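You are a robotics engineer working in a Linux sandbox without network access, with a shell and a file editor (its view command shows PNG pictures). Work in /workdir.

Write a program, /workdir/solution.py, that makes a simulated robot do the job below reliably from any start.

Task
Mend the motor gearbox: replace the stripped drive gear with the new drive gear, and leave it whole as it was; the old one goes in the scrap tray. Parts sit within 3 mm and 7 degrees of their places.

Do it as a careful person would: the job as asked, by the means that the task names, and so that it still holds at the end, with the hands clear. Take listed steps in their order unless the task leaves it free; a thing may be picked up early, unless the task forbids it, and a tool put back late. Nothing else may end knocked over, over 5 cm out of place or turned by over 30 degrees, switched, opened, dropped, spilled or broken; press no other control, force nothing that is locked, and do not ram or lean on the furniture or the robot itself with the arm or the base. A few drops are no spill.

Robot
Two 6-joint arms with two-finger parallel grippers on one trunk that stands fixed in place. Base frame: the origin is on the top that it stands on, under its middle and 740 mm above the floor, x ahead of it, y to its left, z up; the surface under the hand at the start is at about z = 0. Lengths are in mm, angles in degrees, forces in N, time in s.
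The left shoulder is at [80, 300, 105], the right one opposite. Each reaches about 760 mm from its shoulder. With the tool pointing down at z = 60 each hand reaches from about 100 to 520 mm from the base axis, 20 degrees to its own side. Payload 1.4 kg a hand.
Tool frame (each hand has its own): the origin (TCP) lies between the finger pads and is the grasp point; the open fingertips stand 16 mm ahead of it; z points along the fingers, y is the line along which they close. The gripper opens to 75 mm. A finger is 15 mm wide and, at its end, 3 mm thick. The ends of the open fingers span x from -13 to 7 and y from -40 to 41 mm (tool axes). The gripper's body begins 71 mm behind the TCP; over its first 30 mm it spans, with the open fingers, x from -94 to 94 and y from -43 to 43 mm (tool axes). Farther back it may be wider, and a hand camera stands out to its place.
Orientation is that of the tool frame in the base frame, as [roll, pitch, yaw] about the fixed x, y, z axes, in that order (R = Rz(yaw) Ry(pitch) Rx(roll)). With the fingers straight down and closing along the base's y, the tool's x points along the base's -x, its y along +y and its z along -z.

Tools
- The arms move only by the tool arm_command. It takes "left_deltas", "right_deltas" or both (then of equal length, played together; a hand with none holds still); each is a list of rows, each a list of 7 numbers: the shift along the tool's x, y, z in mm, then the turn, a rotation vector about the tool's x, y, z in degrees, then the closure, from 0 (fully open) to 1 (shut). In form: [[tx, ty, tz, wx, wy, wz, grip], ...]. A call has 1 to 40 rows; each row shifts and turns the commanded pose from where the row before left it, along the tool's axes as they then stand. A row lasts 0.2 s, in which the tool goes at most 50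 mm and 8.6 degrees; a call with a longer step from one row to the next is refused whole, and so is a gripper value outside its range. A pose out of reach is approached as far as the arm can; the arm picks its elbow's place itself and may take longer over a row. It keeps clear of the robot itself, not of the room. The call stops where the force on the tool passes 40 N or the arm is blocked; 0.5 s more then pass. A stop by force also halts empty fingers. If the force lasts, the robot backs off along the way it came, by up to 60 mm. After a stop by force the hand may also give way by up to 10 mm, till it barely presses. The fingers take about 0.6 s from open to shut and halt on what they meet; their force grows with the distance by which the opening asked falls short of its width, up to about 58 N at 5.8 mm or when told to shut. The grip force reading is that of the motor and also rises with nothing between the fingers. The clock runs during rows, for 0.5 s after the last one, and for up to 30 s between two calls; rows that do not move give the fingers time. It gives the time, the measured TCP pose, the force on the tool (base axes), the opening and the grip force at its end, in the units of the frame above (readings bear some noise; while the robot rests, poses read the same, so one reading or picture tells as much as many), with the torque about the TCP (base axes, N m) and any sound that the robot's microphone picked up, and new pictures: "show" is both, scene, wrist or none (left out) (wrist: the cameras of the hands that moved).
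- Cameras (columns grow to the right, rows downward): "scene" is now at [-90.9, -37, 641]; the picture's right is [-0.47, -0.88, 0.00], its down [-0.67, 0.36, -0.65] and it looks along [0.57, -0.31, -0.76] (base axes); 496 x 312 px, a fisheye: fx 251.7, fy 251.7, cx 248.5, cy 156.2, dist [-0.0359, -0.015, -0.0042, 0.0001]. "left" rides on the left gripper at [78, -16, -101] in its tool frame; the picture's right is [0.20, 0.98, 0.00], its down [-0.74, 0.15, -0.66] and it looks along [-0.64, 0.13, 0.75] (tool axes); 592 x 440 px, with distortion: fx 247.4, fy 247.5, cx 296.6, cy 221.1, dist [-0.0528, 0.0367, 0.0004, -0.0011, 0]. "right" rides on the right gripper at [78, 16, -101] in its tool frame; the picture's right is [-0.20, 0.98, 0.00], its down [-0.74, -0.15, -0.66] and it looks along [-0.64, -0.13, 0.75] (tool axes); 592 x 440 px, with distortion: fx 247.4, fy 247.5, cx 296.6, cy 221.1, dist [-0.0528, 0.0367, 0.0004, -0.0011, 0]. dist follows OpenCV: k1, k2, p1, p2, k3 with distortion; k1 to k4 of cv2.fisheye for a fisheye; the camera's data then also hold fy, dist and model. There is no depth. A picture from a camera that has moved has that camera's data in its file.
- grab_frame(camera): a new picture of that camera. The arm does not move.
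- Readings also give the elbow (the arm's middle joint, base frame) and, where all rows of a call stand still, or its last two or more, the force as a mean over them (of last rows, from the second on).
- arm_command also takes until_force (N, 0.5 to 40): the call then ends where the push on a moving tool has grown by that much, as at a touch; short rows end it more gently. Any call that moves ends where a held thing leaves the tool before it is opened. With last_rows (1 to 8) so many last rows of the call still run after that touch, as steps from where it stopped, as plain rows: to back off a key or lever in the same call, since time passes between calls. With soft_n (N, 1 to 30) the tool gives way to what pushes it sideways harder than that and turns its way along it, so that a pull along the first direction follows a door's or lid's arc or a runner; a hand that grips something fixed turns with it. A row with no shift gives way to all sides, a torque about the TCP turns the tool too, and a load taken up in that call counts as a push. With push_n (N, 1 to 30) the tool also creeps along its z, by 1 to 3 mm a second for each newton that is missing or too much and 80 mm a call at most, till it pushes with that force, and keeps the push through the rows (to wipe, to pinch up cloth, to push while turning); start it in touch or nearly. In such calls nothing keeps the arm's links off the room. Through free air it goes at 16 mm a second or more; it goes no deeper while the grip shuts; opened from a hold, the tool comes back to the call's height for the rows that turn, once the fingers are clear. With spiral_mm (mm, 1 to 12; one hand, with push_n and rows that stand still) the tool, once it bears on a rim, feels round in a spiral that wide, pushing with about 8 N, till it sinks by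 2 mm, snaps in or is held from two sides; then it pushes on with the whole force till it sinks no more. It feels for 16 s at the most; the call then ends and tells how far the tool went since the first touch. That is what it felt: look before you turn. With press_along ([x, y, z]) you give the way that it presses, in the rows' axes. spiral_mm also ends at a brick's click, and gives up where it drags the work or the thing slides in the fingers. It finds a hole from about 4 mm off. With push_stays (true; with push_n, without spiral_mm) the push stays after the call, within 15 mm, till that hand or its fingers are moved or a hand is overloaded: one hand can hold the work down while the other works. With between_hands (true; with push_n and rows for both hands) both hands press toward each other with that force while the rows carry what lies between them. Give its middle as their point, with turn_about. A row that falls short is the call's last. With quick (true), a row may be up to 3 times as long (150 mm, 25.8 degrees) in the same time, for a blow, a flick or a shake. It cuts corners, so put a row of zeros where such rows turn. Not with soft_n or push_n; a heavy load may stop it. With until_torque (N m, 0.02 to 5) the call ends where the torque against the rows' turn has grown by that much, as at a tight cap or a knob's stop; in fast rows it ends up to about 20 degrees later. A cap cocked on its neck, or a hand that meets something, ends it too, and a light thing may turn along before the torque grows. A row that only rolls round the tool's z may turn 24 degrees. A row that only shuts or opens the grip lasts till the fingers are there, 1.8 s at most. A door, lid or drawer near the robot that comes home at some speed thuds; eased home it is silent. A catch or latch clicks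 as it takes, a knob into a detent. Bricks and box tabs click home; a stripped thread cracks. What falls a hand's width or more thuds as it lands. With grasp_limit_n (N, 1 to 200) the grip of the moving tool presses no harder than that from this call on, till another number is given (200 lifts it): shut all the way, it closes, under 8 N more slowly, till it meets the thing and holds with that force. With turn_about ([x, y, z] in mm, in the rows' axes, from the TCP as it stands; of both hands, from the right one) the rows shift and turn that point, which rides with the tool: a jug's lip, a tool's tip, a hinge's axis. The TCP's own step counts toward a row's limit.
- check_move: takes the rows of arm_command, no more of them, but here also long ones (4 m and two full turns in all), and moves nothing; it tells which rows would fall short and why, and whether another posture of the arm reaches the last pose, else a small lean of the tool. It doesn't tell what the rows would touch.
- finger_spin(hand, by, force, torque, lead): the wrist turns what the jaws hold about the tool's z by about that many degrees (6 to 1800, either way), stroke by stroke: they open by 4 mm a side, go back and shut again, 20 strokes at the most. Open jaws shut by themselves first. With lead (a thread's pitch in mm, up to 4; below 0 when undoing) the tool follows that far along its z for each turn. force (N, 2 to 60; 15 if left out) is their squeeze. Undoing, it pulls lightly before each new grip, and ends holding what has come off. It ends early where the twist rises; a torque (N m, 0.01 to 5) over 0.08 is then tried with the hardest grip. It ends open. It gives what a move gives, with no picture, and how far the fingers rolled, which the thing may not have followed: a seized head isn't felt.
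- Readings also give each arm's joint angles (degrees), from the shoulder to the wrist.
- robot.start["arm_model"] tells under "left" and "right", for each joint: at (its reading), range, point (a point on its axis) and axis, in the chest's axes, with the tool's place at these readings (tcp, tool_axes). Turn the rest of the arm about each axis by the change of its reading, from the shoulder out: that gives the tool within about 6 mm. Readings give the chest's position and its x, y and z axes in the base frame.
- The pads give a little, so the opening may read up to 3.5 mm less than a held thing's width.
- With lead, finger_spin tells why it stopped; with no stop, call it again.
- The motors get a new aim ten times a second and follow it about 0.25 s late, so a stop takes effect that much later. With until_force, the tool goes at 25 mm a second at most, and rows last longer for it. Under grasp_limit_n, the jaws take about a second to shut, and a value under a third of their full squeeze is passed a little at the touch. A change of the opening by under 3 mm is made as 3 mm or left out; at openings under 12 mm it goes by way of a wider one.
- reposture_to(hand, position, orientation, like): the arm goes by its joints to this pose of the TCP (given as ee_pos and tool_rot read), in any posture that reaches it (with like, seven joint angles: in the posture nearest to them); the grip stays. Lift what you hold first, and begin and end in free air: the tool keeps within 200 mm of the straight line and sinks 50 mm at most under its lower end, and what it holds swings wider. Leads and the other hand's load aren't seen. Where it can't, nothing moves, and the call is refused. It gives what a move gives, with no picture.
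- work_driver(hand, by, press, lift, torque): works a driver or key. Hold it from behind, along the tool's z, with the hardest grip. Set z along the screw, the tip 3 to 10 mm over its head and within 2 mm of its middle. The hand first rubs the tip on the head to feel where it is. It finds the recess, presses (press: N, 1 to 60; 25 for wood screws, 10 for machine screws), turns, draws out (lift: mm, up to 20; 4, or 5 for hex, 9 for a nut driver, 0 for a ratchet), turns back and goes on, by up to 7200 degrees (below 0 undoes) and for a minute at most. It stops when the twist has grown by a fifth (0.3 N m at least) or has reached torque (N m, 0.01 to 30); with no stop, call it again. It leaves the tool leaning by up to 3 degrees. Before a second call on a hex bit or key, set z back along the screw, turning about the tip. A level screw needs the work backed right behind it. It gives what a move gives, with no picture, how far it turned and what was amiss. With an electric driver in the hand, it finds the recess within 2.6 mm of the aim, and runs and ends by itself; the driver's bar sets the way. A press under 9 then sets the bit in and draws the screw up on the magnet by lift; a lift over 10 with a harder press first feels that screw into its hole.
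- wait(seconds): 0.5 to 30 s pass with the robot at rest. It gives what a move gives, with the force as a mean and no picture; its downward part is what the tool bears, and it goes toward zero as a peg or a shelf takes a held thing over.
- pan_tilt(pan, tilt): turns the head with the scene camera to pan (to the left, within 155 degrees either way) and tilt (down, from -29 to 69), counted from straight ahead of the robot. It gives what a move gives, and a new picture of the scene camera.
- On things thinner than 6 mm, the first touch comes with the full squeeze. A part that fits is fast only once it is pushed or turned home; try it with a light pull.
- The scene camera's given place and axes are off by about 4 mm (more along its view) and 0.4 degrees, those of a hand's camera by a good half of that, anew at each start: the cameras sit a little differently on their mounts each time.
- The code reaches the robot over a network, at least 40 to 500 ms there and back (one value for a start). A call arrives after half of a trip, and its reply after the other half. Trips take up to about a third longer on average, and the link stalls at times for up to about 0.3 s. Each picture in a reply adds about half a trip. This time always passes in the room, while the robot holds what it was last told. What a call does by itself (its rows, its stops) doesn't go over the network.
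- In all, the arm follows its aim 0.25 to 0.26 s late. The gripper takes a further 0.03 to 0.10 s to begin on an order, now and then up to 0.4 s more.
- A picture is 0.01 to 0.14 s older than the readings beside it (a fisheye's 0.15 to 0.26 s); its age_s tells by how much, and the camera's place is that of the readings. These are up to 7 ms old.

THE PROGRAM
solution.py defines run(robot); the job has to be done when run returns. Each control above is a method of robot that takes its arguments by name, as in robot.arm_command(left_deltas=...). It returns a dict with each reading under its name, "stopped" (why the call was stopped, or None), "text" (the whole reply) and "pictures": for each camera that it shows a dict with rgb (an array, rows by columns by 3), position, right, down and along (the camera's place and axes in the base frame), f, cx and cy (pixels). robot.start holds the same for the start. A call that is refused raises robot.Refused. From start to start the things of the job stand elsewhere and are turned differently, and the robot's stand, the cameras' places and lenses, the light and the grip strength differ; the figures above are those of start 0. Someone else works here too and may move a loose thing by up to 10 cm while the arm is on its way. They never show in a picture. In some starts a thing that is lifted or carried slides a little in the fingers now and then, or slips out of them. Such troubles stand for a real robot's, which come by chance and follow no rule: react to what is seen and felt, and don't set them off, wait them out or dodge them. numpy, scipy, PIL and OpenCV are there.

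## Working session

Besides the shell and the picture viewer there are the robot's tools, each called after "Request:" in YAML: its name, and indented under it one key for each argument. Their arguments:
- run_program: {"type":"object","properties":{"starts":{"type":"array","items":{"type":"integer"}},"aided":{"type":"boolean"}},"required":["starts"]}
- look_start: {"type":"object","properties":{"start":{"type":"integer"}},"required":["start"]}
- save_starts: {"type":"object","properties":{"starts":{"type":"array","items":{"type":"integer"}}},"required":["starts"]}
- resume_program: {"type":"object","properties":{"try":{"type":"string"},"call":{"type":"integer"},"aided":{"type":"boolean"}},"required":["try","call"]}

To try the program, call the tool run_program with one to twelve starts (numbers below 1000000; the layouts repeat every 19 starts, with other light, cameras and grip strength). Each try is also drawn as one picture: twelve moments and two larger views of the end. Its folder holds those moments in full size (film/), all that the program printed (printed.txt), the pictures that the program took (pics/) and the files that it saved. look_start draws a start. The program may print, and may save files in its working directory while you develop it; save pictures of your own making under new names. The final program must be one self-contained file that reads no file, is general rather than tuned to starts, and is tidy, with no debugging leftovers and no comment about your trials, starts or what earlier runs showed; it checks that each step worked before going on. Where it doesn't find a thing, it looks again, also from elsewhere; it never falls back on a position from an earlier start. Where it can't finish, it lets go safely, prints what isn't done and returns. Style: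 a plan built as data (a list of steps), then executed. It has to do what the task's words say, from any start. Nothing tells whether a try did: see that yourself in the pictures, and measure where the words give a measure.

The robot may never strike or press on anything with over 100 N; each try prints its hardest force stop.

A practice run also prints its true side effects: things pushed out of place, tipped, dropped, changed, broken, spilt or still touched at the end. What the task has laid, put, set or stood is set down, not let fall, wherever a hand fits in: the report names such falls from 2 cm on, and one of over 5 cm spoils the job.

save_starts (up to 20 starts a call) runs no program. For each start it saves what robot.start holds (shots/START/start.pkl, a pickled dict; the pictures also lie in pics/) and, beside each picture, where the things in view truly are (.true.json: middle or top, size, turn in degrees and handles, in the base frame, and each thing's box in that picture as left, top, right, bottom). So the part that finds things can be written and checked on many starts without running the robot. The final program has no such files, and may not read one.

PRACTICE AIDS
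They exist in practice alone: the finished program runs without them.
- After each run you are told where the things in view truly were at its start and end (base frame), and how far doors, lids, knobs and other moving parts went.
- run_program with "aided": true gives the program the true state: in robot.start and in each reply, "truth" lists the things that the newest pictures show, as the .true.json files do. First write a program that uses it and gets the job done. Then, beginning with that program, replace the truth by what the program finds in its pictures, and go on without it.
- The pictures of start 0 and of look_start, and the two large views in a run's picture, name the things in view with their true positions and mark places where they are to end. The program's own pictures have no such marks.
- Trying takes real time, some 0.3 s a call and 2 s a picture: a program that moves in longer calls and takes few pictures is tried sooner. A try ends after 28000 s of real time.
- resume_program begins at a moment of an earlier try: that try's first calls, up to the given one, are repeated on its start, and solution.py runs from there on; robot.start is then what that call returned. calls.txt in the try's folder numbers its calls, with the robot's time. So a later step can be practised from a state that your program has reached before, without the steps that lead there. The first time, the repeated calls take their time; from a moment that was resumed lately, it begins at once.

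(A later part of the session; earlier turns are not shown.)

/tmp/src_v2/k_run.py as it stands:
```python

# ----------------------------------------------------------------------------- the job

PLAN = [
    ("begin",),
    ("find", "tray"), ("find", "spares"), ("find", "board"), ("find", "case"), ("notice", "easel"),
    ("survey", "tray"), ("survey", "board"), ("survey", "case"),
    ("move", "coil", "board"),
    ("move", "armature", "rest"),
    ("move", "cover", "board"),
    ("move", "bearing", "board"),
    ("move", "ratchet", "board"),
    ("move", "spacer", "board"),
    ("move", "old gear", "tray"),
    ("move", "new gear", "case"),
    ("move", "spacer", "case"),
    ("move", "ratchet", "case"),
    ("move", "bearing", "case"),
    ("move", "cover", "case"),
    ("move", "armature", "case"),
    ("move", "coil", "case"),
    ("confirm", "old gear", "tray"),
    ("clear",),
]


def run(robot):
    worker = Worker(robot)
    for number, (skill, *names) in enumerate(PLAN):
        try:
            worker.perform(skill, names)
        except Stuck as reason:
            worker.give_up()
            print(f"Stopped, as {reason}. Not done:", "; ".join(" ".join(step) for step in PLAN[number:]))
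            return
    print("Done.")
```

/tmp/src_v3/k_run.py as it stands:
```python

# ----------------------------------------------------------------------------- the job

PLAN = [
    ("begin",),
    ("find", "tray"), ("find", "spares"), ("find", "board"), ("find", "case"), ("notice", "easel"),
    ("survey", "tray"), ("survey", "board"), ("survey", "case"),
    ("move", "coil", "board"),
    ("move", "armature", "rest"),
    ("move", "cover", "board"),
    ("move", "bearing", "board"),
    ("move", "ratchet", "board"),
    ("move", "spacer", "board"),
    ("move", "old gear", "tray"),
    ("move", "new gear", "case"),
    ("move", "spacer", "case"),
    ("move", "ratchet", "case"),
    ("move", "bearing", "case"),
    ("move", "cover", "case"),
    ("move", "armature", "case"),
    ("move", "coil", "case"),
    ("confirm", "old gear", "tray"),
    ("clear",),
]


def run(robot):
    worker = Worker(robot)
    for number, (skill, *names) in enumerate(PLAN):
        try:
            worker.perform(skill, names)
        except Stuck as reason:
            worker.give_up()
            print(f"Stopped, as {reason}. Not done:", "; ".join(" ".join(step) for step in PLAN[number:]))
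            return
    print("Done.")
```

```bash
cd /workdir; cat src/a_head.py src/b_shape.py src/c_models.py
```

```text
"""Mends the motor gearbox: strips it down, scraps the old drive gear, fits the new one and builds it up again.

Things are found and followed by fitting models of their shapes to the edges in the pictures. The same fits tell how far
each arm's readings are off, so that the hands are steered by sight. Lengths are in mm, angles in degrees, forces in N.
"""
from dataclasses import dataclass
from functools import cache, partial
from itertools import islice, product

import cv2
import numpy as np
from scipy.linalg import block_diag
from scipy.spatial import ConvexHull
from scipy.spatial.distance import cdist
from scipy.spatial.transform import Rotation

PLAN = [
    ("begin",),
    ("find", "tray"), ("find", "spares"), ("find", "board"), ("find", "case"), ("notice", "easel"),
    ("survey", "tray"), ("survey", "board"), ("survey", "case"),
    ("move", "coil", "board"),
    ("move", "armature", "rest"),
    ("move", "cover", "board"),
    ("move", "bearing", "board"),
    ("move", "ratchet", "board"),
    ("move", "spacer", "board"),
    ("move", "old gear", "tray"),
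    ("move", "new gear", "case"),
    ("move", "spacer", "case"),
    ("move", "ratchet", "case"),
    ("move", "bearing", "case"),
    ("move", "cover", "case"),
    ("move", "armature", "case"),
    ("move", "coil", "case"),
    ("confirm", "old gear", "tray"),
    ("clear",),
]


# ----------------------------------------------------------------------------- frames

UP = np.array([0.0, 0.0, 1.0])


def turn(vector):
    """The rotation matrix of a rotation vector in degrees."""
    return cv2.Rodrigues(np.radians(np.asarray(vector, float)))[0]


def turn_of(rotation):
    """The rotation vector, in degrees, of a rotation matrix."""
    return np.degrees(cv2.Rodrigues(np.ascontiguousarray(rotation))[0].ravel())


def frame(place=(0, 0, 0), rotation=None):
    pose = np.eye(4)
    pose[:3, 3] = place
    if rotation is not None:
        pose[:3, :3] = rotation
    return pose


def upright(x, y, yaw=0.0, z=0.0):
    return frame((x, y, z), turn((0, 0, yaw)))


def inverse(pose):
    return frame(-pose[:3, :3].T @ pose[:3, 3], pose[:3, :3].T)


def carry(pose, points):
    return np.asarray(points, float) @ pose[:3, :3].T + pose[:3, 3]


def nudge(six):
    """The frame of a shift (mm) and a turn (degrees)."""
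    return frame(six[:3], turn(six[3:]))


def shifted(pose, by):
    return frame(pose[:3, 3] + by, pose[:3, :3])


def above(pose, height):
    return shifted(pose, UP * height)


def gap_between(pose, other):
    """The shift (mm) and the turn (degrees), in base axes, that take `pose` to `other`."""
    return np.r_[other[:3, 3] - pose[:3, 3], turn_of(other[:3, :3] @ pose[:3, :3].T)]


def apart(pose, other):
    return np.linalg.norm(other[:3, 3] - pose[:3, 3])


def span(pose, other):
    """How far apart two poses are, a degree counting as 6 mm."""
    gap = gap_between(pose, other)
    return max(np.linalg.norm(gap[:3]), 6 * np.linalg.norm(gap[3:]), 1e-6)


def toward(pose, other, share):
    gap = share * gap_between(pose, other)
    return frame(pose[:3, 3] + gap[:3], turn(gap[3:]) @ pose[:3, :3])


def heading(vector):
    return float(np.degrees(np.arctan2(vector[1], vector[0])))


def bearing(angle):
    return np.array([np.cos(np.radians(angle)), np.sin(np.radians(angle)), 0.0])


def lean_of(pose):
    """The angle, in degrees, between a frame's z and the upright."""
    return float(np.degrees(np.arccos(np.clip(pose[2, 2], -1, 1))))


def dot(vectors, others):
    return np.einsum("...i,...i", vectors, others)


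def cross(vectors, others):
    return vectors[..., (1, 2, 0)] * others[..., (2, 0, 1)] - vectors[..., (2, 0, 1)] * others[..., (1, 2, 0)]


def unit(vectors):
    return vectors / np.maximum(np.linalg.norm(vectors, axis=-1, keepdims=True), 1e-9)


def tool_axes(course, pitch):
    """Fingers that close level and point `pitch` degrees below the heading `course`."""
    return turn((0, 0, course)) @ turn((0, 90 + pitch, 0))


def course_of(tool):
    return heading(tool[:3, 1]) - 90


# ----------------------------------------------------------------------------- shapes

def tone(rgb):
    """Log brightness, warmth and greenness: their steps outlast a change of light."""
    log = np.log(np.asarray(rgb, np.float32) + 20)
    red, green, blue = log[..., 0], log[..., 1], log[..., 2]
    return np.stack([0.2 * red + 0.3 * green + 0.1 * blue, red - blue,
                     1.5 * (green - 0.5 * (red + blue))], axis=-1)


COLOURS = {  # a face that looks up, a face that looks sideways
    "table": ((134, 134, 138), (134, 134, 138)),
    "iron": ((85, 85, 92), (47, 48, 52)),
    "black": ((62, 62, 64), (35, 35, 37)),
    "blue": ((66, 67, 73), (50, 50, 55)),
    "orange": ((205, 98, 60), (174, 80, 48)),
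    "copper": ((175, 85, 38), (140, 60, 20)),
    "zinc": ((163, 164, 161), (110, 107, 102)),
    "steel": ((170, 167, 161), (98, 94, 88)),
    "brass": ((180, 148, 66), (112, 88, 38)),
    "seal": ((77, 110, 172), (77, 110, 172)),
    "rust": ((106, 74, 53), (52, 34, 22)),
    "teeth": ((143, 138, 131), (110, 108, 105)),
    "slate": ((72, 75, 86), (52, 53, 59)),
    "shade": ((76, 75, 72), (68, 67, 64)),
    "bush": ((115, 65, 12), (115, 65, 12)),
    "pine": ((200, 166, 117), (115, 90, 58)),
    "oak": ((190, 142, 94), (125, 81, 42)),
    "red": ((143, 40, 36), (117, 32, 32)),
    "paper": ((215, 213, 208), (205, 203, 198)),
    "hole": ((43, 35, 28), (43, 35, 28)),
}
TONES = {name: tone(faces) for name, faces in COLOURS.items()}


class Solid:
    """An upright prism whose outline is a rectangle (half sides a, b) grown by r.

    `edges` names those worth looking for: t(op), f(oot), s(ides). A `hollow` one is open at the top.
    """

    def __init__(self, colour, z0, z1, r, x=0.0, y=0.0, a=0.0, b=0.0, edges="tfs", hollow=False):
        self.colour, self.edges, self.hollow = colour, edges, hollow
        self.z0, self.z1, self.r = z0, z1, r
        self.centre, self.half = np.array([x, y], float), np.array([a, b], float)
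        angles = np.radians(np.arange(0, 360, 10 if r > 3 else 45))
        normals = np.c_[np.cos(angles), np.sin(angles), 0 * angles]
        reach = normals[:, :2] @ self.centre + np.abs(normals[:, :2]) @ self.half + r - 0.25
        self.planes = np.vstack([[0, 0, 1, -z1], [0, 0, -1, z0], np.c_[normals, -reach]])
        self.middle = np.array([x, y, (z0 + z1) / 2])
        self.bound = np.hypot(np.hypot(a, b) + r, (z1 - z0) / 2) + 1
        self.rim, runs = self.outline()
        self.lines = [(np.c_[self.rim, np.full(len(runs), z)], np.c_[runs, np.zeros(len(runs))])
                      for kind, z in (("t", z1), ("f", z0)) if kind in edges]

    def outline(self):
        """The middles and the runs of short pieces round the outline."""
        step = np.clip((self.r + self.half.max()) / 10, 1.0, 5.0)
        signs = np.array([(1, 1), (-1, 1), (-1, -1), (1, -1), (1, 1)])
        knots = []
        for k in range(4):
            angles = np.linspace(k, k + 1, 2 + int(self.r * np.pi / 2 / step)) * np.pi / 2
            arc = signs[k] * self.half + self.r * np.c_[np.cos(angles), np.sin(angles)]
            side = (signs[k + 1] - signs[k]) * self.half
            count = int(np.ceil(np.linalg.norm(side) / step))
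            knots += [*arc[:-1], *(arc[-1] + side * i / count for i in range(count))]
        runs = np.roll(knots, -1, axis=0) - knots
        return self.centre + knots + runs / 2, runs

    def samples(self, eye):
        """For each edge seen from `eye`, the middles and the runs of its pieces."""
        if "s" not in self.edges:
            return self.lines
        rays, ahead = self.rim - eye[:2], self.centre - eye[:2]
        aside = np.arctan2(rays @ (-ahead[1], ahead[0]), rays @ ahead)
        count = max(2, int((self.z1 - self.z0) / 2))
        runs = np.tile(UP * (self.z1 - self.z0) / count, (count, 1))
        return self.lines + [((*widest, self.z0) + runs.cumsum(axis=0) - runs / 2, runs)
                             for widest in self.rim[[aside.argmin(), aside.argmax()]]]

    def distance(self, points):
        beyond = np.abs(points[:, :2] - self.centre) - self.half
        aside = np.linalg.norm(np.maximum(beyond, 0), axis=1) + np.minimum(beyond.max(axis=1), 0) - self.r
        over = np.maximum(self.z0 - points[:, 2], points[:, 2] - self.z1)
        aside = np.abs(aside) if self.hollow else aside
        return np.hypot(np.maximum(aside, 0), np.maximum(over, 0)) + np.minimum(np.maximum(aside, over), 0)


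def block(colour, z0, z1, length, width, bevel=0.5, **more):
    return Solid(colour, z0, z1, bevel, a=length / 2 - bevel, b=width / 2 - bevel, **more)


def patch(colour, z, r, **more):
    """A round mark or the mouth of a hole: on a top face or, at a height of nought or less, on the foot."""
    if z <= 0:
        return Solid(colour, z - 0.02, z + 0.1, r, **{"edges": "f", **more})
    return Solid(colour, z - 0.1, z + 0.02, r, **{"edges": "t", **more})


def marks(height, *rings):
    """Rings (colour, radius), the widest first, that are alike on both faces of a part."""
    return [patch(colour, z, r) for i, (colour, r) in enumerate(rings) for z in (-0.02 * i, height + 0.02 * i)]


def entry(planes, eye, rays, hollow=False):
    """Where rays from `eye` meet a convex body (inf if never), and by which plane they enter it."""
    slope = planes[:, :3] @ rays.T + 1e-12
    at = -(planes[:, :3] @ eye + planes[:, 3])[:, None] / slope
    inward = np.where(slope < 0, at, -np.inf)
    first, last = inward.max(axis=0), np.where(slope > 0, at, np.inf).min(axis=0)
    plane = inward.argmax(axis=0)
    return np.where((first < last) & (last > 0), np.where(hollow & (plane == 0), last, first), np.inf), plane


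SPINDLE, MOTOR = -13.0, 13.0
SHAPES = {
    "case": [block("iron", 0, 14.8, 131.7, 109.7, 1.5, edges="t"),
             Solid("iron", 14.8, 25, 26.3, x=SPINDLE, edges="f"),
             Solid("orange", 25, 52, 19, x=SPINDLE, edges="f"),
             Solid("orange", 52, 61.5, 27.9, a=13.1, edges="ts"),
             patch("zinc", 61.5, 27.9, a=13.1, edges=""),
             Solid("zinc", 61.6, 66, 24.5, a=13, edges="", hollow=True),
             patch("bush", 61.7, 5.3, x=MOTOR),
             Solid("steel", 62, 68, 8, x=SPINDLE, edges=""),
             Solid("steel", 68, 102, 5, x=SPINDLE, edges="s")],
    "cover": [Solid("zinc", 0, 47.5, 28.1, a=13), patch("hole", 47.5, 5.8, x=MOTOR), patch("shade", 0, 25.3, a=13)],
    "coil": [Solid("black", 0, 5.1, 25.8), Solid("copper", 5.1, 8.4, 24, edges=""),
             Solid("black", 8.4, 44, 25.8, edges="tf"), Solid("blue", 10.5, 41.5, 27.3, edges="s"),
             Solid("copper", 44, 47.5, 24, edges=""), Solid("black", 47.5, 52, 25.8), *marks(52, ("hole", 19.5))],
    "armature": [Solid("steel", 0, 6, 2.4, edges=""), Solid("steel", 6, 27, 3.85, edges="s"),
                 Solid("steel", 27, 54.2, 4.9, edges="s"), Solid("black", 54.2, 61.2, 16.9, edges="fs"),
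                 Solid("copper", 65.3, 71.3, 15, edges="f"), Solid("blue", 71.3, 104.5, 17.3),
                 Solid("copper", 104.5, 112, 15, edges=""), Solid("copper", 112, 125.1, 10.9, edges="ts"),
                 Solid("steel", 125.1, 137.5, 3.9, edges="s")],
    "bearing": [Solid("steel", 0, 7.8, 12.6, edges="fs"), *marks(7.8, ("seal", 11), ("steel", 7.4), ("hole", 5.3))],
    "ratchet": [Solid("slate", 0, 7.5, 16.1), patch("teeth", 7.5, 16.1, edges=""), patch("blue", 7.52, 8.75),
                patch("hole", 0, 5.3)],
    "spacer": [Solid("brass", 0, 7.2, 10.1), *marks(7.2, ("hole", 5.2))],
    "old gear": [Solid("rust", 0, 10, 21.4), *marks(10, ("hole", 5.45))],
    "new gear": [Solid("steel", 0, 10, 21.4), *marks(10, ("hole", 5.3))],
    "board": [block("pine", 0, 9, 270.2, 230, edges="t"), block("oak", 9, 24.4, 270.2, 7.7, y=111.2),
              *(Solid("oak", 9, 21, 13, x=x, y=-80, edges="") for x in (-94, -31, 31, 94))],
    "rest": [block("oak", 9, 64.5, 29.3, 29.3), patch("hole", 64.5, 5.65)],
    "spares": [block("pine", 0, 9, 90, 90, edges="t"), block("oak", 9, 24.4, 90, 7.6, y=41.3),
               Solid("oak", 9, 17, 13, y=-5, edges="")],
    "tray": [block("red", 4, 28, 109.2, 109.2, 12, edges="t", hollow=True)],
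    "easel": [block("paper", 0, 2, 420, 4, edges="")],
    "leaflet": [block("paper", -2, 0, 420, 110, y=55, edges="t"), block("paper", -2, 0, 420, 190, y=202, edges="")],
}
FIXTURES = ("case", "board", "spares", "tray")
TABLE = (0, 720), (-480, 820)  # along x and y: where a fallen part is looked for; and where the other things are:
REGIONS = {**dict.fromkeys(FIXTURES, ((60, 640), (-480, 680))), "easel": ((360, 680), (-300, 500))}
OFF_LIMITS = [Solid("iron", 0, 92, 1, a=49, b=330), Solid("iron", 0, 600, 84, x=-77),  # the robot's trunk and feet
              *(Solid("iron", 0, 150, 60, x=68, y=y) for y in (300, -300)),
              Solid("paper", 0, 900, 1, y=-600, a=900, b=120),  # the wall to its right
              Solid("oak", 0, 30, 1, y=1060, a=900, b=200)]  # and what lies on the bench to its left
PARKED_ARM = Solid("iron", 200, 600, 85, x=-130, a=120)  # about the point on the table under its tool


@dataclass(frozen=True)
class Grip:
    width: float
    toe: float  # the height of the fingertips over the face that the part rests on
    along: float = 0.0  # and their distance from its foot
    course: float = 0.0  # degrees between the fingers' course and the part's length


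@dataclass(frozen=True)
class Stance:
    """A way in which a part rests on a level face, and how it is gripped then."""
    grips: tuple  # the best first
    pitches: tuple  # of the fingers, the best first
    period: int = 0  # the turn about the upright after which it looks the same; nought if it is round
    tipped: tuple = (0, 0, 0)  # its turn from upright
    foot: tuple = (0, 0, 0)  # the point of it that lies on that face

    def pose(self):
        return frame(rotation=turn(self.tipped)) @ frame(-np.array(self.foot))


RING_PITCHES, FALLEN_PITCHES = (80, 72, 64, 58, 88), (75, 60, 90, 50, 44, 105)


def lying(width, level, *grips, period=180):
    """The stance of a round part on its side, gripped at this level of its axis or else by the further grips."""
    return Stance((Grip(width, width / 2 - 7), *grips), FALLEN_PITCHES, period, (0, 90, 0), (width / 2, 0, level))


def ring(width, height):
    return (Stance((Grip(width, height - 5.5), Grip(width, height - 3.5)), RING_PITCHES),
            lying(width, height / 2, *(Grip(width, width / 2 - 4, along) for along in (4, -4))))


STANCES = {  # the first of each is upright
    "coil": (Stance((Grip(54.3, 20), Grip(54.3, 30)), (56, 52)), lying(54.3, 26, Grip(52, 37, course=90))),
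    "armature": (Stance((Grip(34.1, 76),), (60, 56, 52)),
                 lying(34.1, 80, Grip(34.1, 13, 16), Grip(21.5, 12, 38), Grip(9.5, 12, -38), period=360)),
    "cover": (Stance((Grip(55.5, 10), Grip(55.5, 29), Grip(55.5, 24, 11), Grip(55.5, 24, -11)),
                     (75, 82, 68, 88, 60), 180),
              Stance((Grip(55.5, 32),), FALLEN_PITCHES, 180, (180, 0, 0), (0, 0, 47.5)),
              *(Stance(tuple(Grip(47.5, 36, along) for along in (0, 20, -20)), FALLEN_PITCHES, 180,
                       (90 * side, 0, 0), (0, -28.1 * side, 23.75)) for side in (1, -1))),
    "bearing": ring(25.5, 8.2),
    "ratchet": (*ring(31.5, 7.5), Stance((Grip(31.5, 2),), RING_PITCHES, 0, (180, 0, 0), (0, 0, 7.5))),
    "spacer": ring(19.7, 7.2),
    "old gear": ring(42.3, 9),
    "new gear": ring(42.3, 9),
}
WEIGHTS = {"coil": 4.0, "armature": 2.5, "cover": 1.4, "bearing": 0.2, "ratchet": 0.4, "spacer": 0.15,
           "old gear": 0.9, "new gear": 0.9}
ONE_WAY_UP = ("armature", "cover", "ratchet")


def footing(name, pose):
    """The stance that is nearest to a part's pose, and the frame of that stance's foot."""
    return max(((stance, pose @ inverse(stance.pose())) for stance in STANCES[name]), key=lambda pair: pair[1][2, 2])


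@dataclass(frozen=True)
class Socket:
    """The place of a part's foot on another thing, and the heights at which to stop on the way down to it."""
    place: tuple
    stops: tuple  # the first is just over the mouth; the others are just over or just past a narrow spot
    snaps: bool = False


ON_SPINDLE = (106.5, 98)
SOCKETS = {
    ("coil", "case"): Socket((MOTOR, 0, 110), (198, 172, 155, 121)),
    ("armature", "case"): Socket((MOTOR, 0, 56), (114, 100, 86, 78, 66)),
    ("cover", "case"): Socket((0, 0, 62), (107, 82, 70), snaps=True),
    ("bearing", "case"): Socket((SPINDLE, 0, 95), ON_SPINDLE),
    ("ratchet", "case"): Socket((SPINDLE, 0, 86), ON_SPINDLE),
    ("spacer", "case"): Socket((SPINDLE, 0, 78), ON_SPINDLE),
    ("old gear", "case"): Socket((SPINDLE, 0, 68), ON_SPINDLE),
    ("new gear", "case"): Socket((SPINDLE, 0, 68), ON_SPINDLE),
    ("armature", "rest"): Socket((0, 0, 10.6), (68.5, 54, 41, 33)),
    ("new gear", "spares"): Socket((0, -5, 17), (32,)),
}
FLOORS = {"board": (9, 135, 107), "spares": (9, 45, 37), "tray": (4, 48, 48),  # height, half length, half width
          "case": (14.8, 66, 55)}
```

```bash
cd /workdir; cat src/i_plan.py src/k_run.py
```

```text
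# ----------------------------------------------------------------------------- grasps, places and routes

ROOM = 24  # mm kept between a travelling hand and anything else
MARGINS = (10, 5, 0)  # mm to spare where a hand works: the most that can be had is taken
JAW_GAPS = 18, 10  # mm by which the open fingers are wider than a part, and that in a cramped place
CRAMPED_PITCHES = 100, 48, 110  # further pitches for a small part in a cramped place
BACK_OFF = 55  # mm from which one hand comes straight in to take a part from the other
COURSES = np.outer((0, 15, 30, 50, 70, 90, 100, 108), (1, -1)).ravel()[1:]  # of the fingers, from the arm's own heading
ATTITUDES = [*((0, pitch) for pitch in (44, 52, 70, 88)), *product((95, -95), (100, 112, 124))]  # course and pitch
LOOKOUTS = ((85, 130), (72, 120), (78, 170), (58, 110), (70, 200), (58, 235))  # pitch and height of a hand that looks


@dataclass(frozen=True)
class Grasp:
    """In a part's frame: the tool, and a frame between the pads with x along the fingers' course and y across it."""
    tool: np.ndarray
    pivot: np.ndarray
    width: float
    spread: float

    def backed(self, by):
        return self.tool @ frame((0, 0, -by))


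def grasp_of(stance, grip, course, pitch, gap=JAW_GAPS[0]):
    course += grip.course
    axes, back = tool_axes(course, pitch), inverse(stance.pose()) @ frame((grip.along, 0, 0))
    place = -axes @ (1, 0, 14)
    place[2] = grip.toe - min(axes[2] @ (x, 0, 16) for x in FINGERTIP)
    return Grasp(back @ frame(place, axes), back @ upright(0, 0, course, grip.toe + 4), grip.width,
                 min(grip.width + gap, FULL_WIDTH))


def hold_of(arm):
    """The grasp by which a hand holds its part."""
    return Grasp(inverse(arm.held.seat_on(arm)), arm.held.pivot, arm.held_width, arm.spread)


def toe_of(tool):
    """The height of the fingertips."""
    return min(carry(tool, (x, 0, 16))[2] for x in FINGERTIP)


def parking(arm):
    """Where a hand waits: up, drawn in and off the middle of the table."""
    course = 45 if arm.side == "left" else -13
    return frame(np.r_[arm.points[0, :2], 245] + 220 * bearing(course), tool_axes(course, 58))


def placed(balls, poses):
    """All the balls at all the poses."""
    return np.vstack([np.c_[carry(pose, balls[:, :3]), balls[:, 3]] for pose in poses])


def body_of(part):
    """Points all over a part, as balls in its frame."""
    points = np.vstack([part.outline * (share, share, 1) for share in (1, 0.5)])
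    return np.c_[points, np.zeros(len(points))]


def gap_of(balls, others):
    return (cdist(balls[:, :3], others[:, :3]) - balls[:, 3:] - others[:, 3]).min()


def axes_of(first, second):
    """Axes with x along `first`, and y toward `second`."""
    third = unit(cross(first, second))
    return np.c_[unit(first), cross(third, unit(first)), third]


class Planner:
    """Chooses among the ways of doing a thing one that is within reach and clear of all that is known."""

    def __init__(self, bench):
        self.bench = bench

    def load(self, arm):
        """Balls, in the tool's frame, that hold the hand and what it carries."""
        balls = [arm.balls(width) for width in (arm.width, arm.opening or arm.width)]
        return np.vstack(balls + [placed(body_of(arm.held), [arm.held.seat_on(arm)])] if arm.held else balls)

    def room(self, arm, balls, without=None, floor=None):
        """The least gap between an arm's balls and all but the thing `without`; or all that is higher than `floor`."""
        middles, other = balls[:, :3], self.bench.other(arm)
        gaps = [solid.distance(middles) - 10 for solid in OFF_LIMITS]
        if floor is None:
            blind = not all(self.bench.things[name].known() for name in FIXTURES)
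            gaps.append(middles[:, 2] - 180 * blind)
        if other.offers:
            theirs = placed(self.load(other), [other.pose()])
            gaps.append((cdist(middles, theirs[:, :3]) - theirs[:, 3]).min(axis=1))
        else:
            waits = parking(other)
            gaps.append(PARKED_ARM.distance(carry(inverse(upright(*waits[:2, 3], course_of(waits))), middles)))
        for thing, pose in self.bench.obstacles():
            if thing is not without:
                local = carry(inverse(pose), middles)
                gaps += [solid.distance(local) for solid in thing.shape
                         if floor is None or abs(pose[2, 2]) < 0.98 or carry(pose, UP * solid.z1)[2] > floor + 1]
        return (np.min(gaps, axis=0) - balls[:, 3]).min()

    def rise(self, part, pose, grasp):
        """How far the hand goes straight down to, and up from, a part at this pose."""
        rises = [30, carry(pose, part.outline)[:, 2].max() + 15 - toe_of(pose @ grasp.tool)]
        for parent, place in self.bench.sockets(part).items():
            if np.linalg.norm((place - pose)[:2, 3]) < 15:
                rises.append(socket_of(part, parent).stops[0] + 10 - pose[2, 3])
        return max(rises)

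    def suits(self, arm, part, pose, grasp, margin):
        """Can the open hand go straight down to the part at this pose, and up again?"""
        if not 160 + 4 * margin < arm.polar(pose[:3, 3])[1] < 720:
            return False
        poses = [above(pose @ grasp.tool, height) for height in np.linspace(0, self.rise(part, pose, grasp), 5)]
        balls, floor = placed(arm.balls(grasp.spread), poses), carry(pose, part.outline)[:, 2].min()
        return ((balls[:, 2] - balls[:, 3]).min() > floor - 4.5 and self.room(arm, balls, part, floor) > margin - 3
                and arm.joints_for(poses[0], margin=2 + 0.4 * margin) is not None
                and arm.joints_for(poses[-1], margin=1 + 0.4 * margin, tips=(0, 4 - 0.4 * margin)) is not None)

    def holds(self, part, pose, margin, every):
        """The arms and grasps that can take a part at this pose; of grasps that differ only in spin, one or `every`."""
        stance, foot = footing(part.name, pose)
        grips = stance.grips if margin == 0 or stance is not STANCES[part.name][0] else stance.grips[:1]
        pitches = dict.fromkeys(stance.pitches + CRAMPED_PITCHES * (margin == 0 and part.height < 20))
        for grip, pitch, arm in product(grips, pitches, self.bench.nearest(pose[:3, 3])):
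            courses = [] if stance.period else arm.polar(pose[:3, 3])[0] - heading(foot[:3, 0]) + COURSES
            grasps = (grasp_of(stance, grip, course, pitch, JAW_GAPS[margin == 0]) for course in [*courses, 0, 180])
            fitting = (grasp for grasp in grasps if self.suits(arm, part, pose, grasp, margin))
            yield from ((arm, grasp) for grasp in islice(fitting, None if every or stance.period else 1))

    def spots(self, arm, part, parent):
        """Free places for a part on a thing's floor or on the table, in that thing's frame, the handiest first."""
        height, *half = FLOORS[parent.name] if parent else (0, 150, 500)
        counts = (np.array(half) - part.radius - 8) // 14
        spots = np.stack(np.meshgrid(*(14 * np.arange(-count, count + 1) for count in counts), [height]), axis=-1)
        spots = spots.reshape(-1, 3) + (0 if parent else (300, 0, 0))
        places, free = carry(pose_of(parent), spots), []
        reaches = {other: np.linalg.norm(places[:, :2] - other.points[0, :2], axis=1) for other in self.bench.arms}
        if parent is None:
            costs = sum(np.abs(reach - 330) for reach in reaches.values())
        elif parent.name == "board":
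            to_case = np.linalg.norm(places - self.bench.things["case"].pose()[:3, 3], axis=1)
            costs = np.abs(reaches[arm] - 290) + to_case * (0.5 if part.height < 20 else -0.3)
        else:
            costs = np.linalg.norm(spots[:, :2], axis=1)
        for i in np.argsort(costs):
            column = np.array([(*places[i] + UP * z, part.radius) for z in (5, part.height)])
            if all(np.linalg.norm(spots[i] - spot) > 22 for spot in free) and self.room(arm, column, part, height) > 14:
                free.append(spots[i])
            if len(free) == (36 if parent else 12):
                break
        return free

    def route(self, arm, goal):
        """Joint angles along the lowest clear way to a pose."""
        end, balls, routes = arm.joints_for(goal, tips=SMALL_TIPS), self.load(arm), []
        if end is None:
            raise Mishap(f"the {arm.side} hand cannot reach {goal[:3, 3].round()}")
        at_ends = self.room(arm, placed(balls, [arm.pose(), goal]))
        for height in range(int(min(arm.pose()[2, 3], goal[2, 3])), 340, 15):
            knots = [arm.joints, self.raised(arm, arm.pose(), height), self.raised(arm, goal, height), end]
            if any(knot is None for knot in knots):
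                continue
            legs = [np.linspace(a, b, 2 + int(np.abs(b - a).max() / 1.5)) for a, b in zip(knots, knots[1:])]
            up, across, down = (self.room(arm, placed(balls, [arm.pose(joints=at) for at in leg])) for leg in legs)
            if min(up, down) > min(3, at_ends - 3) and across > min(3, at_ends - 1):
                routes.append((min(across, min(up, down) + max(0, ROOM + 3 - at_ends), ROOM), np.vstack(legs)))
                if routes[-1][0] == ROOM:
                    break
        if not routes:
            raise Mishap(f"the {arm.side} hand has no clear way to {goal[:3, 3].round()}")
        return max(routes, key=lambda route: route[0] // 3)[1]

    @staticmethod
    def raised(arm, pose, height):
        """Joint angles that have the tool over this pose at `height` or more, tipped if need be."""
        course, reach = arm.polar(pose[:3, 3])
        lift = max(0, height - pose[2, 3])
        outward = bearing(course) * np.clip(220 - reach, 0, lift)
        return arm.joints_for(shifted(pose, UP * lift + outward), tips=range(0, 46, 3))

    def vantage(self, arm, point, aside):
        """A clear pose from which the hand's camera has a point in plain view, or None."""
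        course, balls = arm.polar(point)[0] + aside, self.load(arm)
        for (pitch, height), ahead in product(LOOKOUTS, (24, 16, 29, 8)):
            pose = frame(UP * height, tool_axes(course, pitch))
            eye = carry(pose, arm.mount[:3, 3])
            back = (eye[2] - point[2]) / np.tan(np.radians(pitch - ahead)) + eye @ bearing(course)
            pose = shifted(pose, point * (1, 1, 0) - bearing(course) * back)
            if (arm.polar(pose[:3, 3])[1] > 170 and arm.joints_for(pose, margin=3) is not None
                    and self.room(arm, placed(balls, [pose])) > ROOM):
                return pose
        return None


class Errand:
    """Chooses the next step that brings a part nearer to its target."""

    def __init__(self, planner, part, target):
        self.planner, self.bench, self.part, self.target = planner, planner.bench, part, target
        if part.name == "armature" and part.strayed:  # on its rest it can be gripped anew in the proper way
            self.target = planner.bench.things["rest"]
        self.stances, self.board = STANCES[part.name], planner.bench.things["board"]
        self.spots, self.finals = cache(planner.spots), cache(self.grasps_that_finish)

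    def steps(self):
        """Steps of the best kind that can be done, as (skill, arguments): each by another grasp."""
        part, held = self.part, self.part.in_hand()
        holds = cache(lambda margin, every: [(part.parent, hold_of(part.parent))] if held
                      else list(self.planner.holds(part, part.pose(), margin, every)))
        for sequel in (self.as_it_was, self.direct, self.relay, self.tip_over, self.turn_over):
            every, any_found = sequel == self.turn_over or (sequel == self.as_it_was and self.keeps_spin()), False
            for margin in MARGINS:
                for arm, grasp in holds(margin, every):
                    for step in islice(sequel(arm, grasp, margin), 1):
                        any_found = True
                        yield step if held else ("take", arm, part, grasp)
            if any_found:
                return

    def keeps_spin(self):
        return self.target is self.bench.things["case"]

    def puts(self, arm, grasp, margin, parent, courses, stance=None):
        """The ways to put the part on `parent` by this grasp; with no `courses`, turned as it was."""
        part, base, socket, stance = self.part, pose_of(parent), socket_of(self.part, parent), stance or self.stances[0]
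        tool = stance.pose() @ grasp.tool
        if tool[2, 2] > -0.6 or part.name == "armature" and (stance is self.stances[0]) != bool(socket):
            return
        for spot in [socket.place] if socket else self.spots(arm, part, parent):
            away = arm.polar(carry(base, spot))[0] - heading(base[:3, 0]) - course_of(tool)
            for yaw in [0] if courses is None else away + courses:
                seat = upright(*spot[:2], yaw, spot[2]) @ stance.pose()
                if self.planner.suits(arm, part, base @ seat, grasp, margin) and (
                        socket or self.planner.room(arm, placed(body_of(part), [base @ seat]), part, spot[2]) > 10):
                    yield "put", arm, parent, seat

    def as_it_was(self, arm, grasp, margin):
        """Straight to the target: on the case turned as it was, elsewhere with the hand turned but little."""
        return self.puts(arm, grasp, margin, self.target, None if self.keeps_spin() else COURSES[:7]) if margin else ()

    def direct(self, arm, grasp, margin):
        """Straight to the target, with any spin that makes no difference."""
        spin_matters = self.keeps_spin() and self.stances[0].period
        return self.puts(arm, grasp, margin, self.target, None if spin_matters else COURSES)

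    def grasps_that_finish(self, stance):
        """The arms and grasps by which the part can go straight to the target from this stance."""
        grasps = [grasp_of(stance, stance.grips[0], course, pitch)
                  for pitch in stance.pitches for course in ((0, 180) if stance.period else (0,))]
        return [(arm, grasp) for arm, grasp in product(self.bench.arms, grasps) if any(self.direct(arm, grasp, 3))]

    def leads_on(self, stance, pose):
        for arm, grasp in self.finals(stance):
            spins = [0] if stance.period else arm.polar(pose[:3, 3])[0] - heading(pose[:3, 0]) + COURSES[:5]
            if any(self.planner.suits(arm, self.part, pose @ upright(0, 0, spin), grasp, 5) for spin in spins):
                return True
        return False

    def relay(self, arm, grasp, margin):
        """To a place from which the other hand or another grasp can take it on."""
        for stance, parent in product(self.stances[:1 + (self.part.height > 50)], (None, self.board)):
            for step in self.puts(arm, grasp, margin, parent, COURSES, stance) if self.finals(stance) else ():
                if self.leads_on(stance, pose_of(parent) @ step[-1]):
                    yield step

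    def lay(self, arm, grasp, margin):
        """To a free spot of the table, as low as the hand can get it; what leans will then lie down."""
        seats = []
        for (course, pitch), spot in product(ATTITUDES, self.spots(arm, self.part, None)):
            pose = frame(rotation=tool_axes(arm.polar(spot)[0] + course, pitch)) @ inverse(grasp.tool)
            lowest = min(carry(pose, self.part.outline)[:, 2].min(), toe_of(pose @ grasp.tool) - 1.5)
            seats.append(shifted(pose, spot - (*self.part.centre(pose)[:2], lowest)))
        for seat in sorted(seats, key=lambda seat: round(self.part.centre(seat)[2])):
            if self.planner.suits(arm, self.part, seat, grasp, margin):
                yield "put", arm, None, seat

    def tip_over(self, arm, grasp, margin):
        """Down so that it tips upright, if this grasp cannot stand it so."""
        if self.part.name == "armature" or any(self.puts(arm, grasp, margin, None, COURSES[:5])):
            return ()
        limit = 55 if self.part.height < 20 else 30
        return (step for step in self.lay(arm, grasp, margin) if lean_of(step[-1]) < limit)

    def asides(self, arm, grasp):
        """The ways to put the held part out of the way: in a socket off the case, standing free, or as it will lie."""
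        parents = [*(thing for thing in self.bench.sockets(self.part) if thing.name != "case"), self.board, None]
        for margin, parent in product(MARGINS, parents):
            yield from self.puts(arm, grasp, margin, parent, COURSES)
        yield from self.lay(arm, grasp, 0)

    def turn_over(self, arm, grasp, margin):
        """To the other hand, which takes it by a grasp that can stand it upright."""
        other, stance = self.bench.other(arm), self.stances[0]
        if self.part.name == "armature" or grasp.tool[2, 2] < -0.75:
            return
        mine = np.vstack([placed(arm.balls(grasp.width), [grasp.tool]),
                          placed(arm.balls(grasp.spread), [grasp.backed(by) for by in (0, 15, 30)])])
        seconds = []
        for grip, course, pitch in product(stance.grips, range(0, 360, stance.period or 30), {*stance.pitches, 52}):
            second = grasp_of(stance, grip, course, pitch)
            sight_line = np.linspace(carry(second.tool, other.mount[:3, 3]), second.pivot[:3, 3], 8)[:-2]
            theirs = np.vstack([placed(other.balls(second.width), [second.tool]), np.c_[sight_line, np.full(6, 4)],
                                placed(other.balls(second.spread), [second.backed(by) for by in (0, 15, 30)])])
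            seconds.append((min(gap_of(mine, theirs), 12) - 0.5 * stance.grips.index(grip), second))
        for gap, second in sorted(seconds, key=lambda pair: -pair[0])[:12]:
            if gap > margin / 2 - 1:
                yield from (("hand_over", arm, second, pose) for pose in self.meetings(arm, grasp, second, margin))

    def meetings(self, arm, grasp, second, margin):
        """Poses of the part in free air at which both hands can work on it."""
        other, ours, theirs = self.bench.other(arm), grasp.tool[:3, 2], second.tool[:3, 2]
        for dip, swing, x, z in product((45, 70, 20, 0), (0, 20, -20), (300, 240), (270, 220)):
            across, onward = turn(UP * swing) @ (0, -arm.outward, 0), tool_axes(swing, dip)[:, 2]
            rotation = axes_of(across, onward) @ axes_of(ours - theirs, ours + theirs).T
            pose = frame((x, 0, z) - rotation @ second.pivot[:3, 3], rotation)
            tools = [(hand, pose @ each.backed(by))
                     for hand, each in ((arm, grasp), (other, second)) for by in (0, BACK_OFF)]
            if ((pose @ second.tool @ other.mount)[2, 2] < 0.25
                    and all(hand.joints_for(tool, margin=5 + margin) is not None for hand, tool in tools)
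                    and all(self.planner.room(hand, placed(hand.balls(FULL_WIDTH), [tool]), self.part) > ROOM
                            for hand, tool in tools)):
                yield pose


# ----------------------------------------------------------------------------- the job

def run(robot):
    worker = Worker(robot)
    for number, (skill, *names) in enumerate(PLAN):
        try:
            worker.perform(skill, names)
        except Stuck as reason:
            worker.give_up()
            print(f"Stopped, as {reason}. Not done:", "; ".join(" ".join(step) for step in PLAN[number:]))
            return
    print("Done.")
```

```bash
cd /workdir; cat src/j_skill.py
```

```text
# ----------------------------------------------------------------------------- skills

HELD_DOUBT = (0.7, 0.4, 0.6, 0.6, 0.8, 0.4)  # along the fingers' course, across it and up; and about these
POSTURE_DOUBT = (0.2, 0.3, 0.3, 1.5, 1.5, 1.0)  # of the joints' offsets in a posture that is new to an arm
GLANCES = ((320, 60, 0), (330, 260, 0), (380, -130, 0))  # where the head looks
SWEEP = [np.array((x, y, 0.0)) for x in (150, 310, 470) for y in range(-330, 620, 185)]  # and where the hands do
NEIGHBOURLY = 130  # mm within which one part may keep the hands from another
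TRIES = 7


class Worker:
    """What the robot can do with the things on the bench. Each skill checks its outcome and raises Mishap."""

    def __init__(self, robot):
        self.bench = Bench(robot)
        self.planner = Planner(self.bench)
        self.exits = {}  # for a hand at its work, the direction in which it leaves and the level at which it is free
        self.parked = set()
        self.vouched = set()  # things that were missed, but then found where they had been
        self.failures = 0  # in the present step

    # ---- going about

    def look(self, arm, expected=None):
        """Learns from a hand's picture, which must not speak against a thing that it should show."""
        self.bench.look(arm)
        for thing in expected.lineage() if expected else ():
            loose = thing.name != "rest" and not thing.in_hand()
            if loose and thing not in self.vouched and self.bench.seen.get(thing, 1) < GONE:
                raise Lost(thing)

    def leave(self, arm):
        """Takes a hand straight out from its work."""
        direction, level = self.exits.get(arm, (UP, 0))
        for _ in range(3):
            short = level - arm.pose()[:3, 3] @ direction
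            if short > 4:
                arm.go(shifted(arm.pose(), short * direction), pace=8 if arm.held else 15)
        self.exits.pop(arm, None)

    def park(self, arm):
        if arm not in self.parked:
            self.leave(arm)
            arm.follow(self.planner.route(arm, parking(arm)), pace=20 if arm.held else 35, look=False)
            self.parked.add(arm)

    def travel(self, arm, goal):
        if not self.bench.other(arm).offers:
            self.park(self.bench.other(arm))
        self.leave(arm)
        self.parked.discard(arm)
        arm.follow(self.planner.route(arm, goal), pace=20 if arm.held else 35)

    def arrive(self, arm, goal, thing):
        """Travels to a pose by a thing, and judges that thing's place afresh from there."""
        self.travel(arm, goal)
        for each in thing.lineage() if thing else ():
            if each.loose():
                self.bench.belief.blur(each.block, (1.2, 1.2, 0, 0, 0, 0.6))
        self.look(arm, thing)

    def settle(self, arm, aim, within, thing):
        """Brings the tool to a pose that each new picture of a thing may correct."""
        for leeway in within * np.array((1, 1, 1.1, 1.3, 1.5, 1.7, 2)):
            goal = aim()
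            if span(arm.pose(), goal) < 4 * leeway and apart(arm.pose(), goal) < leeway:
                return
            arm.go(goal, pace=12)
            if arm.held_up and not arm.held and thing.strayed:
                raise Lost(thing, "does not lie as it seemed to")
            if arm.held_up:
                raise Blocked(f"something is in the way of the {arm.side} hand")
            self.look(arm, thing)

    def begin(self):
        for arm in self.bench.arms:
            arm.find_mount(self.bench.rng)
        self.clear()

    def clear(self):
        for arm in sorted(self.bench.arms, key=lambda arm: arm.offers):
            self.park(arm)

    # ---- finding

    def views_of(self, point, count):
        """Brings a free hand's camera to bear on a point from one side after another."""
        free = [arm for arm in self.bench.nearest(point) if not arm.held]
        for arm, aside in product(free, (0, 45, -45, 80, -80)):
            arm.opening = 15
            goal = self.planner.vantage(arm, point, aside) if count else None
            if goal is not None:
                self.travel(arm, goal)
                count -= 1
                yield arm

    def first_views(self, search):
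        """Cameras that bear on where a thing was last seen, then on the whole table."""
        last = GLANCES[0] if search.thing.last_seen is None else search.thing.last_seen[:3, 3] * (1, 1, 0)
        close = self.views_of(last + UP * 15, 4 if search.is_part else 0)
        yield from (arm for arm in self.bench.arms if search.is_part and arm not in self.parked)
        yield from islice(close, 1)
        for point in GLANCES[:1 if search.is_part else None]:
            self.clear()
            self.bench.head.aim_at(point)
            yield self.bench.head
        yield from close
        for point in sorted(SWEEP, key=lambda point: np.linalg.norm(point - last)):
            yield from self.views_of(point, 1)

    def all_views(self, search):
        """After each first view, close views of what seems to be the thing, for as long as it seems so."""
        for camera in self.first_views(search):
            yield camera
            while (point := search.hunch()) is not None:
                for arm in self.views_of(point, 4):
                    yield arm
                    if not any(lead.score > PROMISING for lead in search.near(point, 30)):
                        break

    def find(self, thing):
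        """Looks for a thing until the pictures leave no doubt."""
        search = Search(self.bench, thing)
        for camera in self.all_views(search):
            search.add(self.bench.look(camera))
            if search.settled(witnesses=2 + (self.failures > 1)):
                break
        if search.best(LIKELY) is None:
            raise Stuck(f"the {thing.name} was not found")
        self.bench.adopt(thing, search.verdict())
        if thing.last_seen is not None and span(thing.last_seen, thing.pose()) < 8:
            self.vouched.add(thing)
        self.bench.look(camera)

    def notice(self, thing):
        """Looks with the head for a thing that only has to be kept clear of."""
        search = Search(self.bench, thing)
        for point in GLANCES:
            if not search.settled():
                self.bench.head.aim_at(point)
                search.add(self.bench.look(self.bench.head))
        if search.settled():
            self.bench.adopt(thing, search.verdict())

    def survey(self, thing):
        """Looks at a thing from close by, which also tells how the arm's readings are off."""
        point = carry(thing.pose(), UP * thing.height / 2)
        arm = self.bench.nearest(point)[0]
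        for aside in (20, -20):
            goal = self.planner.vantage(arm, point, aside)
            if goal is not None:
                self.travel(arm, goal)
                self.look(arm, thing)

    # ---- taking and putting

    def seize(self, arm, part, grasp, way_out, start):
        """Comes in on a part from `start` mm along `way_out`, and grips it."""
        def aim(by):
            return shifted(part.pose() @ grasp.tool, by * way_out)

        arm.opening = arm.spread = grasp.spread
        self.arrive(arm, aim(start), part)
        self.settle(arm, partial(aim, start), 3, part)
        self.exits[arm] = way_out, aim(start)[:3, 3] @ way_out
        for short in (0, 2, 3.5):  # fingers that meet a wider part under this one try higher up
            self.settle(arm, partial(aim, short), 1.3, part)
            arm.grip(0)
            excess = arm.width - grasp.width
            if -3.5 < excess < 2.5:
                seat = inverse(arm.pose()) @ part.pose()
                part.put(arm, shifted(seat, carry(seat, grasp.pivot[:3, 3]) * (0, -1, 0)), HELD_DOUBT, grasp.pivot)
                arm.held, arm.held_width = part, arm.width
                arm.bear(WEIGHTS[part.name])
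                return
            arm.grip(arm.spread, look=False)
            if excess < 0:
                break
        raise Lost(part)

    @staticmethod
    def let_go(arm):
        arm.held = None
        arm.bear(0)
        arm.grip(arm.spread, look=False)

    def take(self, arm, part, grasp):
        """Grips a part and lifts it clear."""
        self.seize(arm, part, grasp, UP, self.planner.rise(part, part.pose(), grasp))
        self.leave(arm)
        self.look(arm)

    def hand_over(self, arm, grasp, pose):
        """Holds the part out at this pose; the other hand takes it by this grasp and stands it upright."""
        part, other = arm.held, self.bench.other(arm)
        self.travel(arm, pose @ hold_of(arm).tool)
        self.look(arm)
        arm.offers = True
        for each in (arm, other):
            self.bench.belief.blur(each.offsets, POSTURE_DOUBT)
        self.seize(other, part, grasp, -(part.pose() @ grasp.tool)[:3, 2], BACK_OFF)
        self.exits = {arm: (-arm.pose()[:3, 2], BACK_OFF - arm.pose()[:3, 3] @ arm.pose()[:3, 2])}
        arm.offers, other.offers = False, True
        self.let_go(arm)
        self.park(arm)
        other.offers = False
        for each in (arm, other):
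            self.bench.belief.blur(each.offsets, POSTURE_DOUBT)
        self.look(other)
        self.set_aside(other)
        part.lose()
        self.find(part)

    def feel(self, arm, centre, radius):
        """Rubs the held part round on the rim that it rests on, pressing lightly, for it to sink in."""
        angles = np.arange(0, 541, 30)
        radii = radius * np.minimum(1, np.minimum(angles, 540 - angles) / 90)
        poses = [shifted(centre, size * bearing(angle)) for angle, size in zip(angles, radii)]
        arm.play(arm.through(poses)[1:], press=WEIGHTS[arm.held.name] + 1.5)

    def lower(self, arm, aim, within, home):
        """Lowers the held part to a pose, feeling for the way where it is held up; `home` presses it down there."""
        press = WEIGHTS[arm.held.name] + 1.5
        arm.go(aim(), pace=5, press=press * home)
        for radius in (0, 2, 3, 4.5, 6, None):
            self.bench.look(arm, slides=radius != 0)
            high = arm.pose()[2, 3] - aim()[2, 3]
            if high < within:
                return
            if radius == 0:
                arm.go(aim(), pace=5, press=press)
            elif radius:
                self.feel(arm, above(aim(), high - 1), radius)
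        raise Blocked(f"the {arm.held.name} stays {high:.0f} mm high")

    @staticmethod
    def snap_in(arm):
        """Pushes the held part straight down, ever harder, till it is heard to snap in."""
        joints, press = arm.joints, 6
        while not arm.snapped and arm.force[2] < 32 and press < 46:
            press += 4
            arm.play([joints] * 3, press=(press - 2, press, press), look=False)
        arm.play([joints] * 8, press=np.linspace(press, 3, 8), look=False)
        if not arm.snapped:
            raise Mishap(f"the {arm.held.name} does not snap in")

    def bring_down(self, arm, parent, seat):
        """Brings the held part to its seat; tells whether it came to rest there, or higher up on a free face."""
        part = arm.held
        socket, rise = socket_of(part, parent), self.planner.rise(part, pose_of(parent) @ seat, hold_of(arm))
        first, *stops = [stop - seat[2, 3] for stop in socket.stops] if socket else [8]

        def aim(height):
            return above(pose_of(parent) @ seat, height) @ hold_of(arm).tool

        self.arrive(arm, aim(rise), parent)
        self.exits[arm], arm.snapped = (UP, aim(rise)[2, 3]), False
        try:
            self.settle(arm, partial(aim, first), 0.9 if socket else 3, parent)
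            for stop in stops:
                self.lower(arm, partial(aim, stop), 2.5, False)
            self.lower(arm, partial(aim, 0), 3 if socket else 7, True)
        except Blocked:
            if socket or not self.failures:
                raise
            return False
        if socket and socket.snaps:
            self.snap_in(arm)
        return True

    def put(self, arm, parent, seat):
        """Sets the held part down, lets go and makes sure that it stays."""
        part, seated = arm.held, self.bring_down(arm, parent, seat)
        where = inverse(pose_of(parent)) @ part.pose()
        part.strayed = False
        if socket_of(part, parent):
            self.bench.mount(part, parent)
            part.seat = seat
        elif seated and lean_of(seat) < 1:
            doubt = flat(1.2, 1.5 * (part.name == "cover"))
            part.put(parent, upright(*where[:2, 3], heading(where[:3, 0]), seat[2, 3]), doubt)
        else:
            part.lose()
        self.let_go(arm)
        self.leave(arm)
        if part.known():
            self.look(arm, part)
        else:
            self.find(part)

    def set_aside(self, arm):
        for _, *arguments in Errand(self.planner, arm.held, None).asides(arm, hold_of(arm)):
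            return self.put(*arguments)
        raise Stuck(f"there is no place for the {arm.held.name}")

    def make_room(self, part):
        """Moves the nearest neighbour of a part from the board to the table; tells whether there was one."""
        board = self.bench.things["board"]
        gaps = {other: apart(other.pose(), part.pose()) for other in self.bench.known()
                if other.name in STANCES and other.parent is board and other is not part}
        if min(gaps.values(), default=np.inf) > NEIGHBOURLY:
            return False
        self.move(min(gaps, key=gaps.get), None)
        return True

    def move(self, part, target):
        """Takes a part to its target: by way of the table or the other hand where no single grasp will do."""
        for _ in range(12):
            if part.parent is target and not part.strayed:
                return
            steps = list(islice(Errand(self.planner, part, target).steps(), 1 + 2 * self.failures))
            if steps:
                skill, *arguments = steps[-1]
                getattr(self, skill)(*arguments)
            elif part.in_hand():
                raise Mishap(f"the {part.name} cannot be brought to its place as it is held")
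            elif target is self.bench.things["tray"] is self.bench.floors(part.centre(part.pose())[None])[0][0]:
                return
            elif self.failures < 2 or not self.make_room(part):
                raise Lost(part, "cannot be gripped where it seems to be")
        raise Mishap(f"the {part.name} does not get to its place")

    def confirm(self, part, target):
        """Looks once more that a part is on its target."""
        self.survey(part)
        self.move(part, target)

    # ---- mishaps

    def free_hands(self):
        """Takes both hands out from their work; one that has lost its part opens first."""
        for arm in self.bench.arms:
            if arm.slipped() and arm.held.parent is arm:
                arm.held.lose()
            if arm.held and arm.held.parent is not arm:
                self.let_go(arm)
        for arm in self.bench.arms:
            self.leave(arm)
        if any(arm.offers for arm in self.bench.arms):
            self.clear()
        for arm in self.bench.arms:
            arm.offers = False

    def regain(self, mishap):
        """After a mishap: finds what is missing, and sets a part that would not go in aside to be taken anew."""
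        things = self.bench.things
        if isinstance(mishap, Lost) and not mishap.thing.in_hand():
            mishap.thing.lose()
        self.free_hands()
        for name in (*FIXTURES, *STANCES):
            if things[name].seat is None and things[name].last_seen is not None:
                self.find(things[name])
        for arm in self.bench.arms:
            if arm.held and not isinstance(mishap, Lost):
                self.set_aside(arm)

    def perform(self, skill, names):
        """Does one step of the plan, trying again after each mishap."""
        mishap, self.vouched = None, set()
        for self.failures in range(TRIES):
            try:
                if mishap:
                    self.regain(mishap)
                return getattr(self, skill)(*(self.bench.things[name] for name in names))
            except Mishap as error:
                print(f"{skill} {' to '.join(names)}: {error}")
                mishap = error
        raise Stuck(mishap)

    def give_up(self):
        """Sets down what is held, and takes the hands clear."""
        for _ in range(3):
            try:
                self.free_hands()
                for arm in self.bench.arms:
                    if arm.held:
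                        self.set_aside(arm)
                return self.clear()
            except (Mishap, Stuck) as error:
                print(f"letting go: {error}")
```

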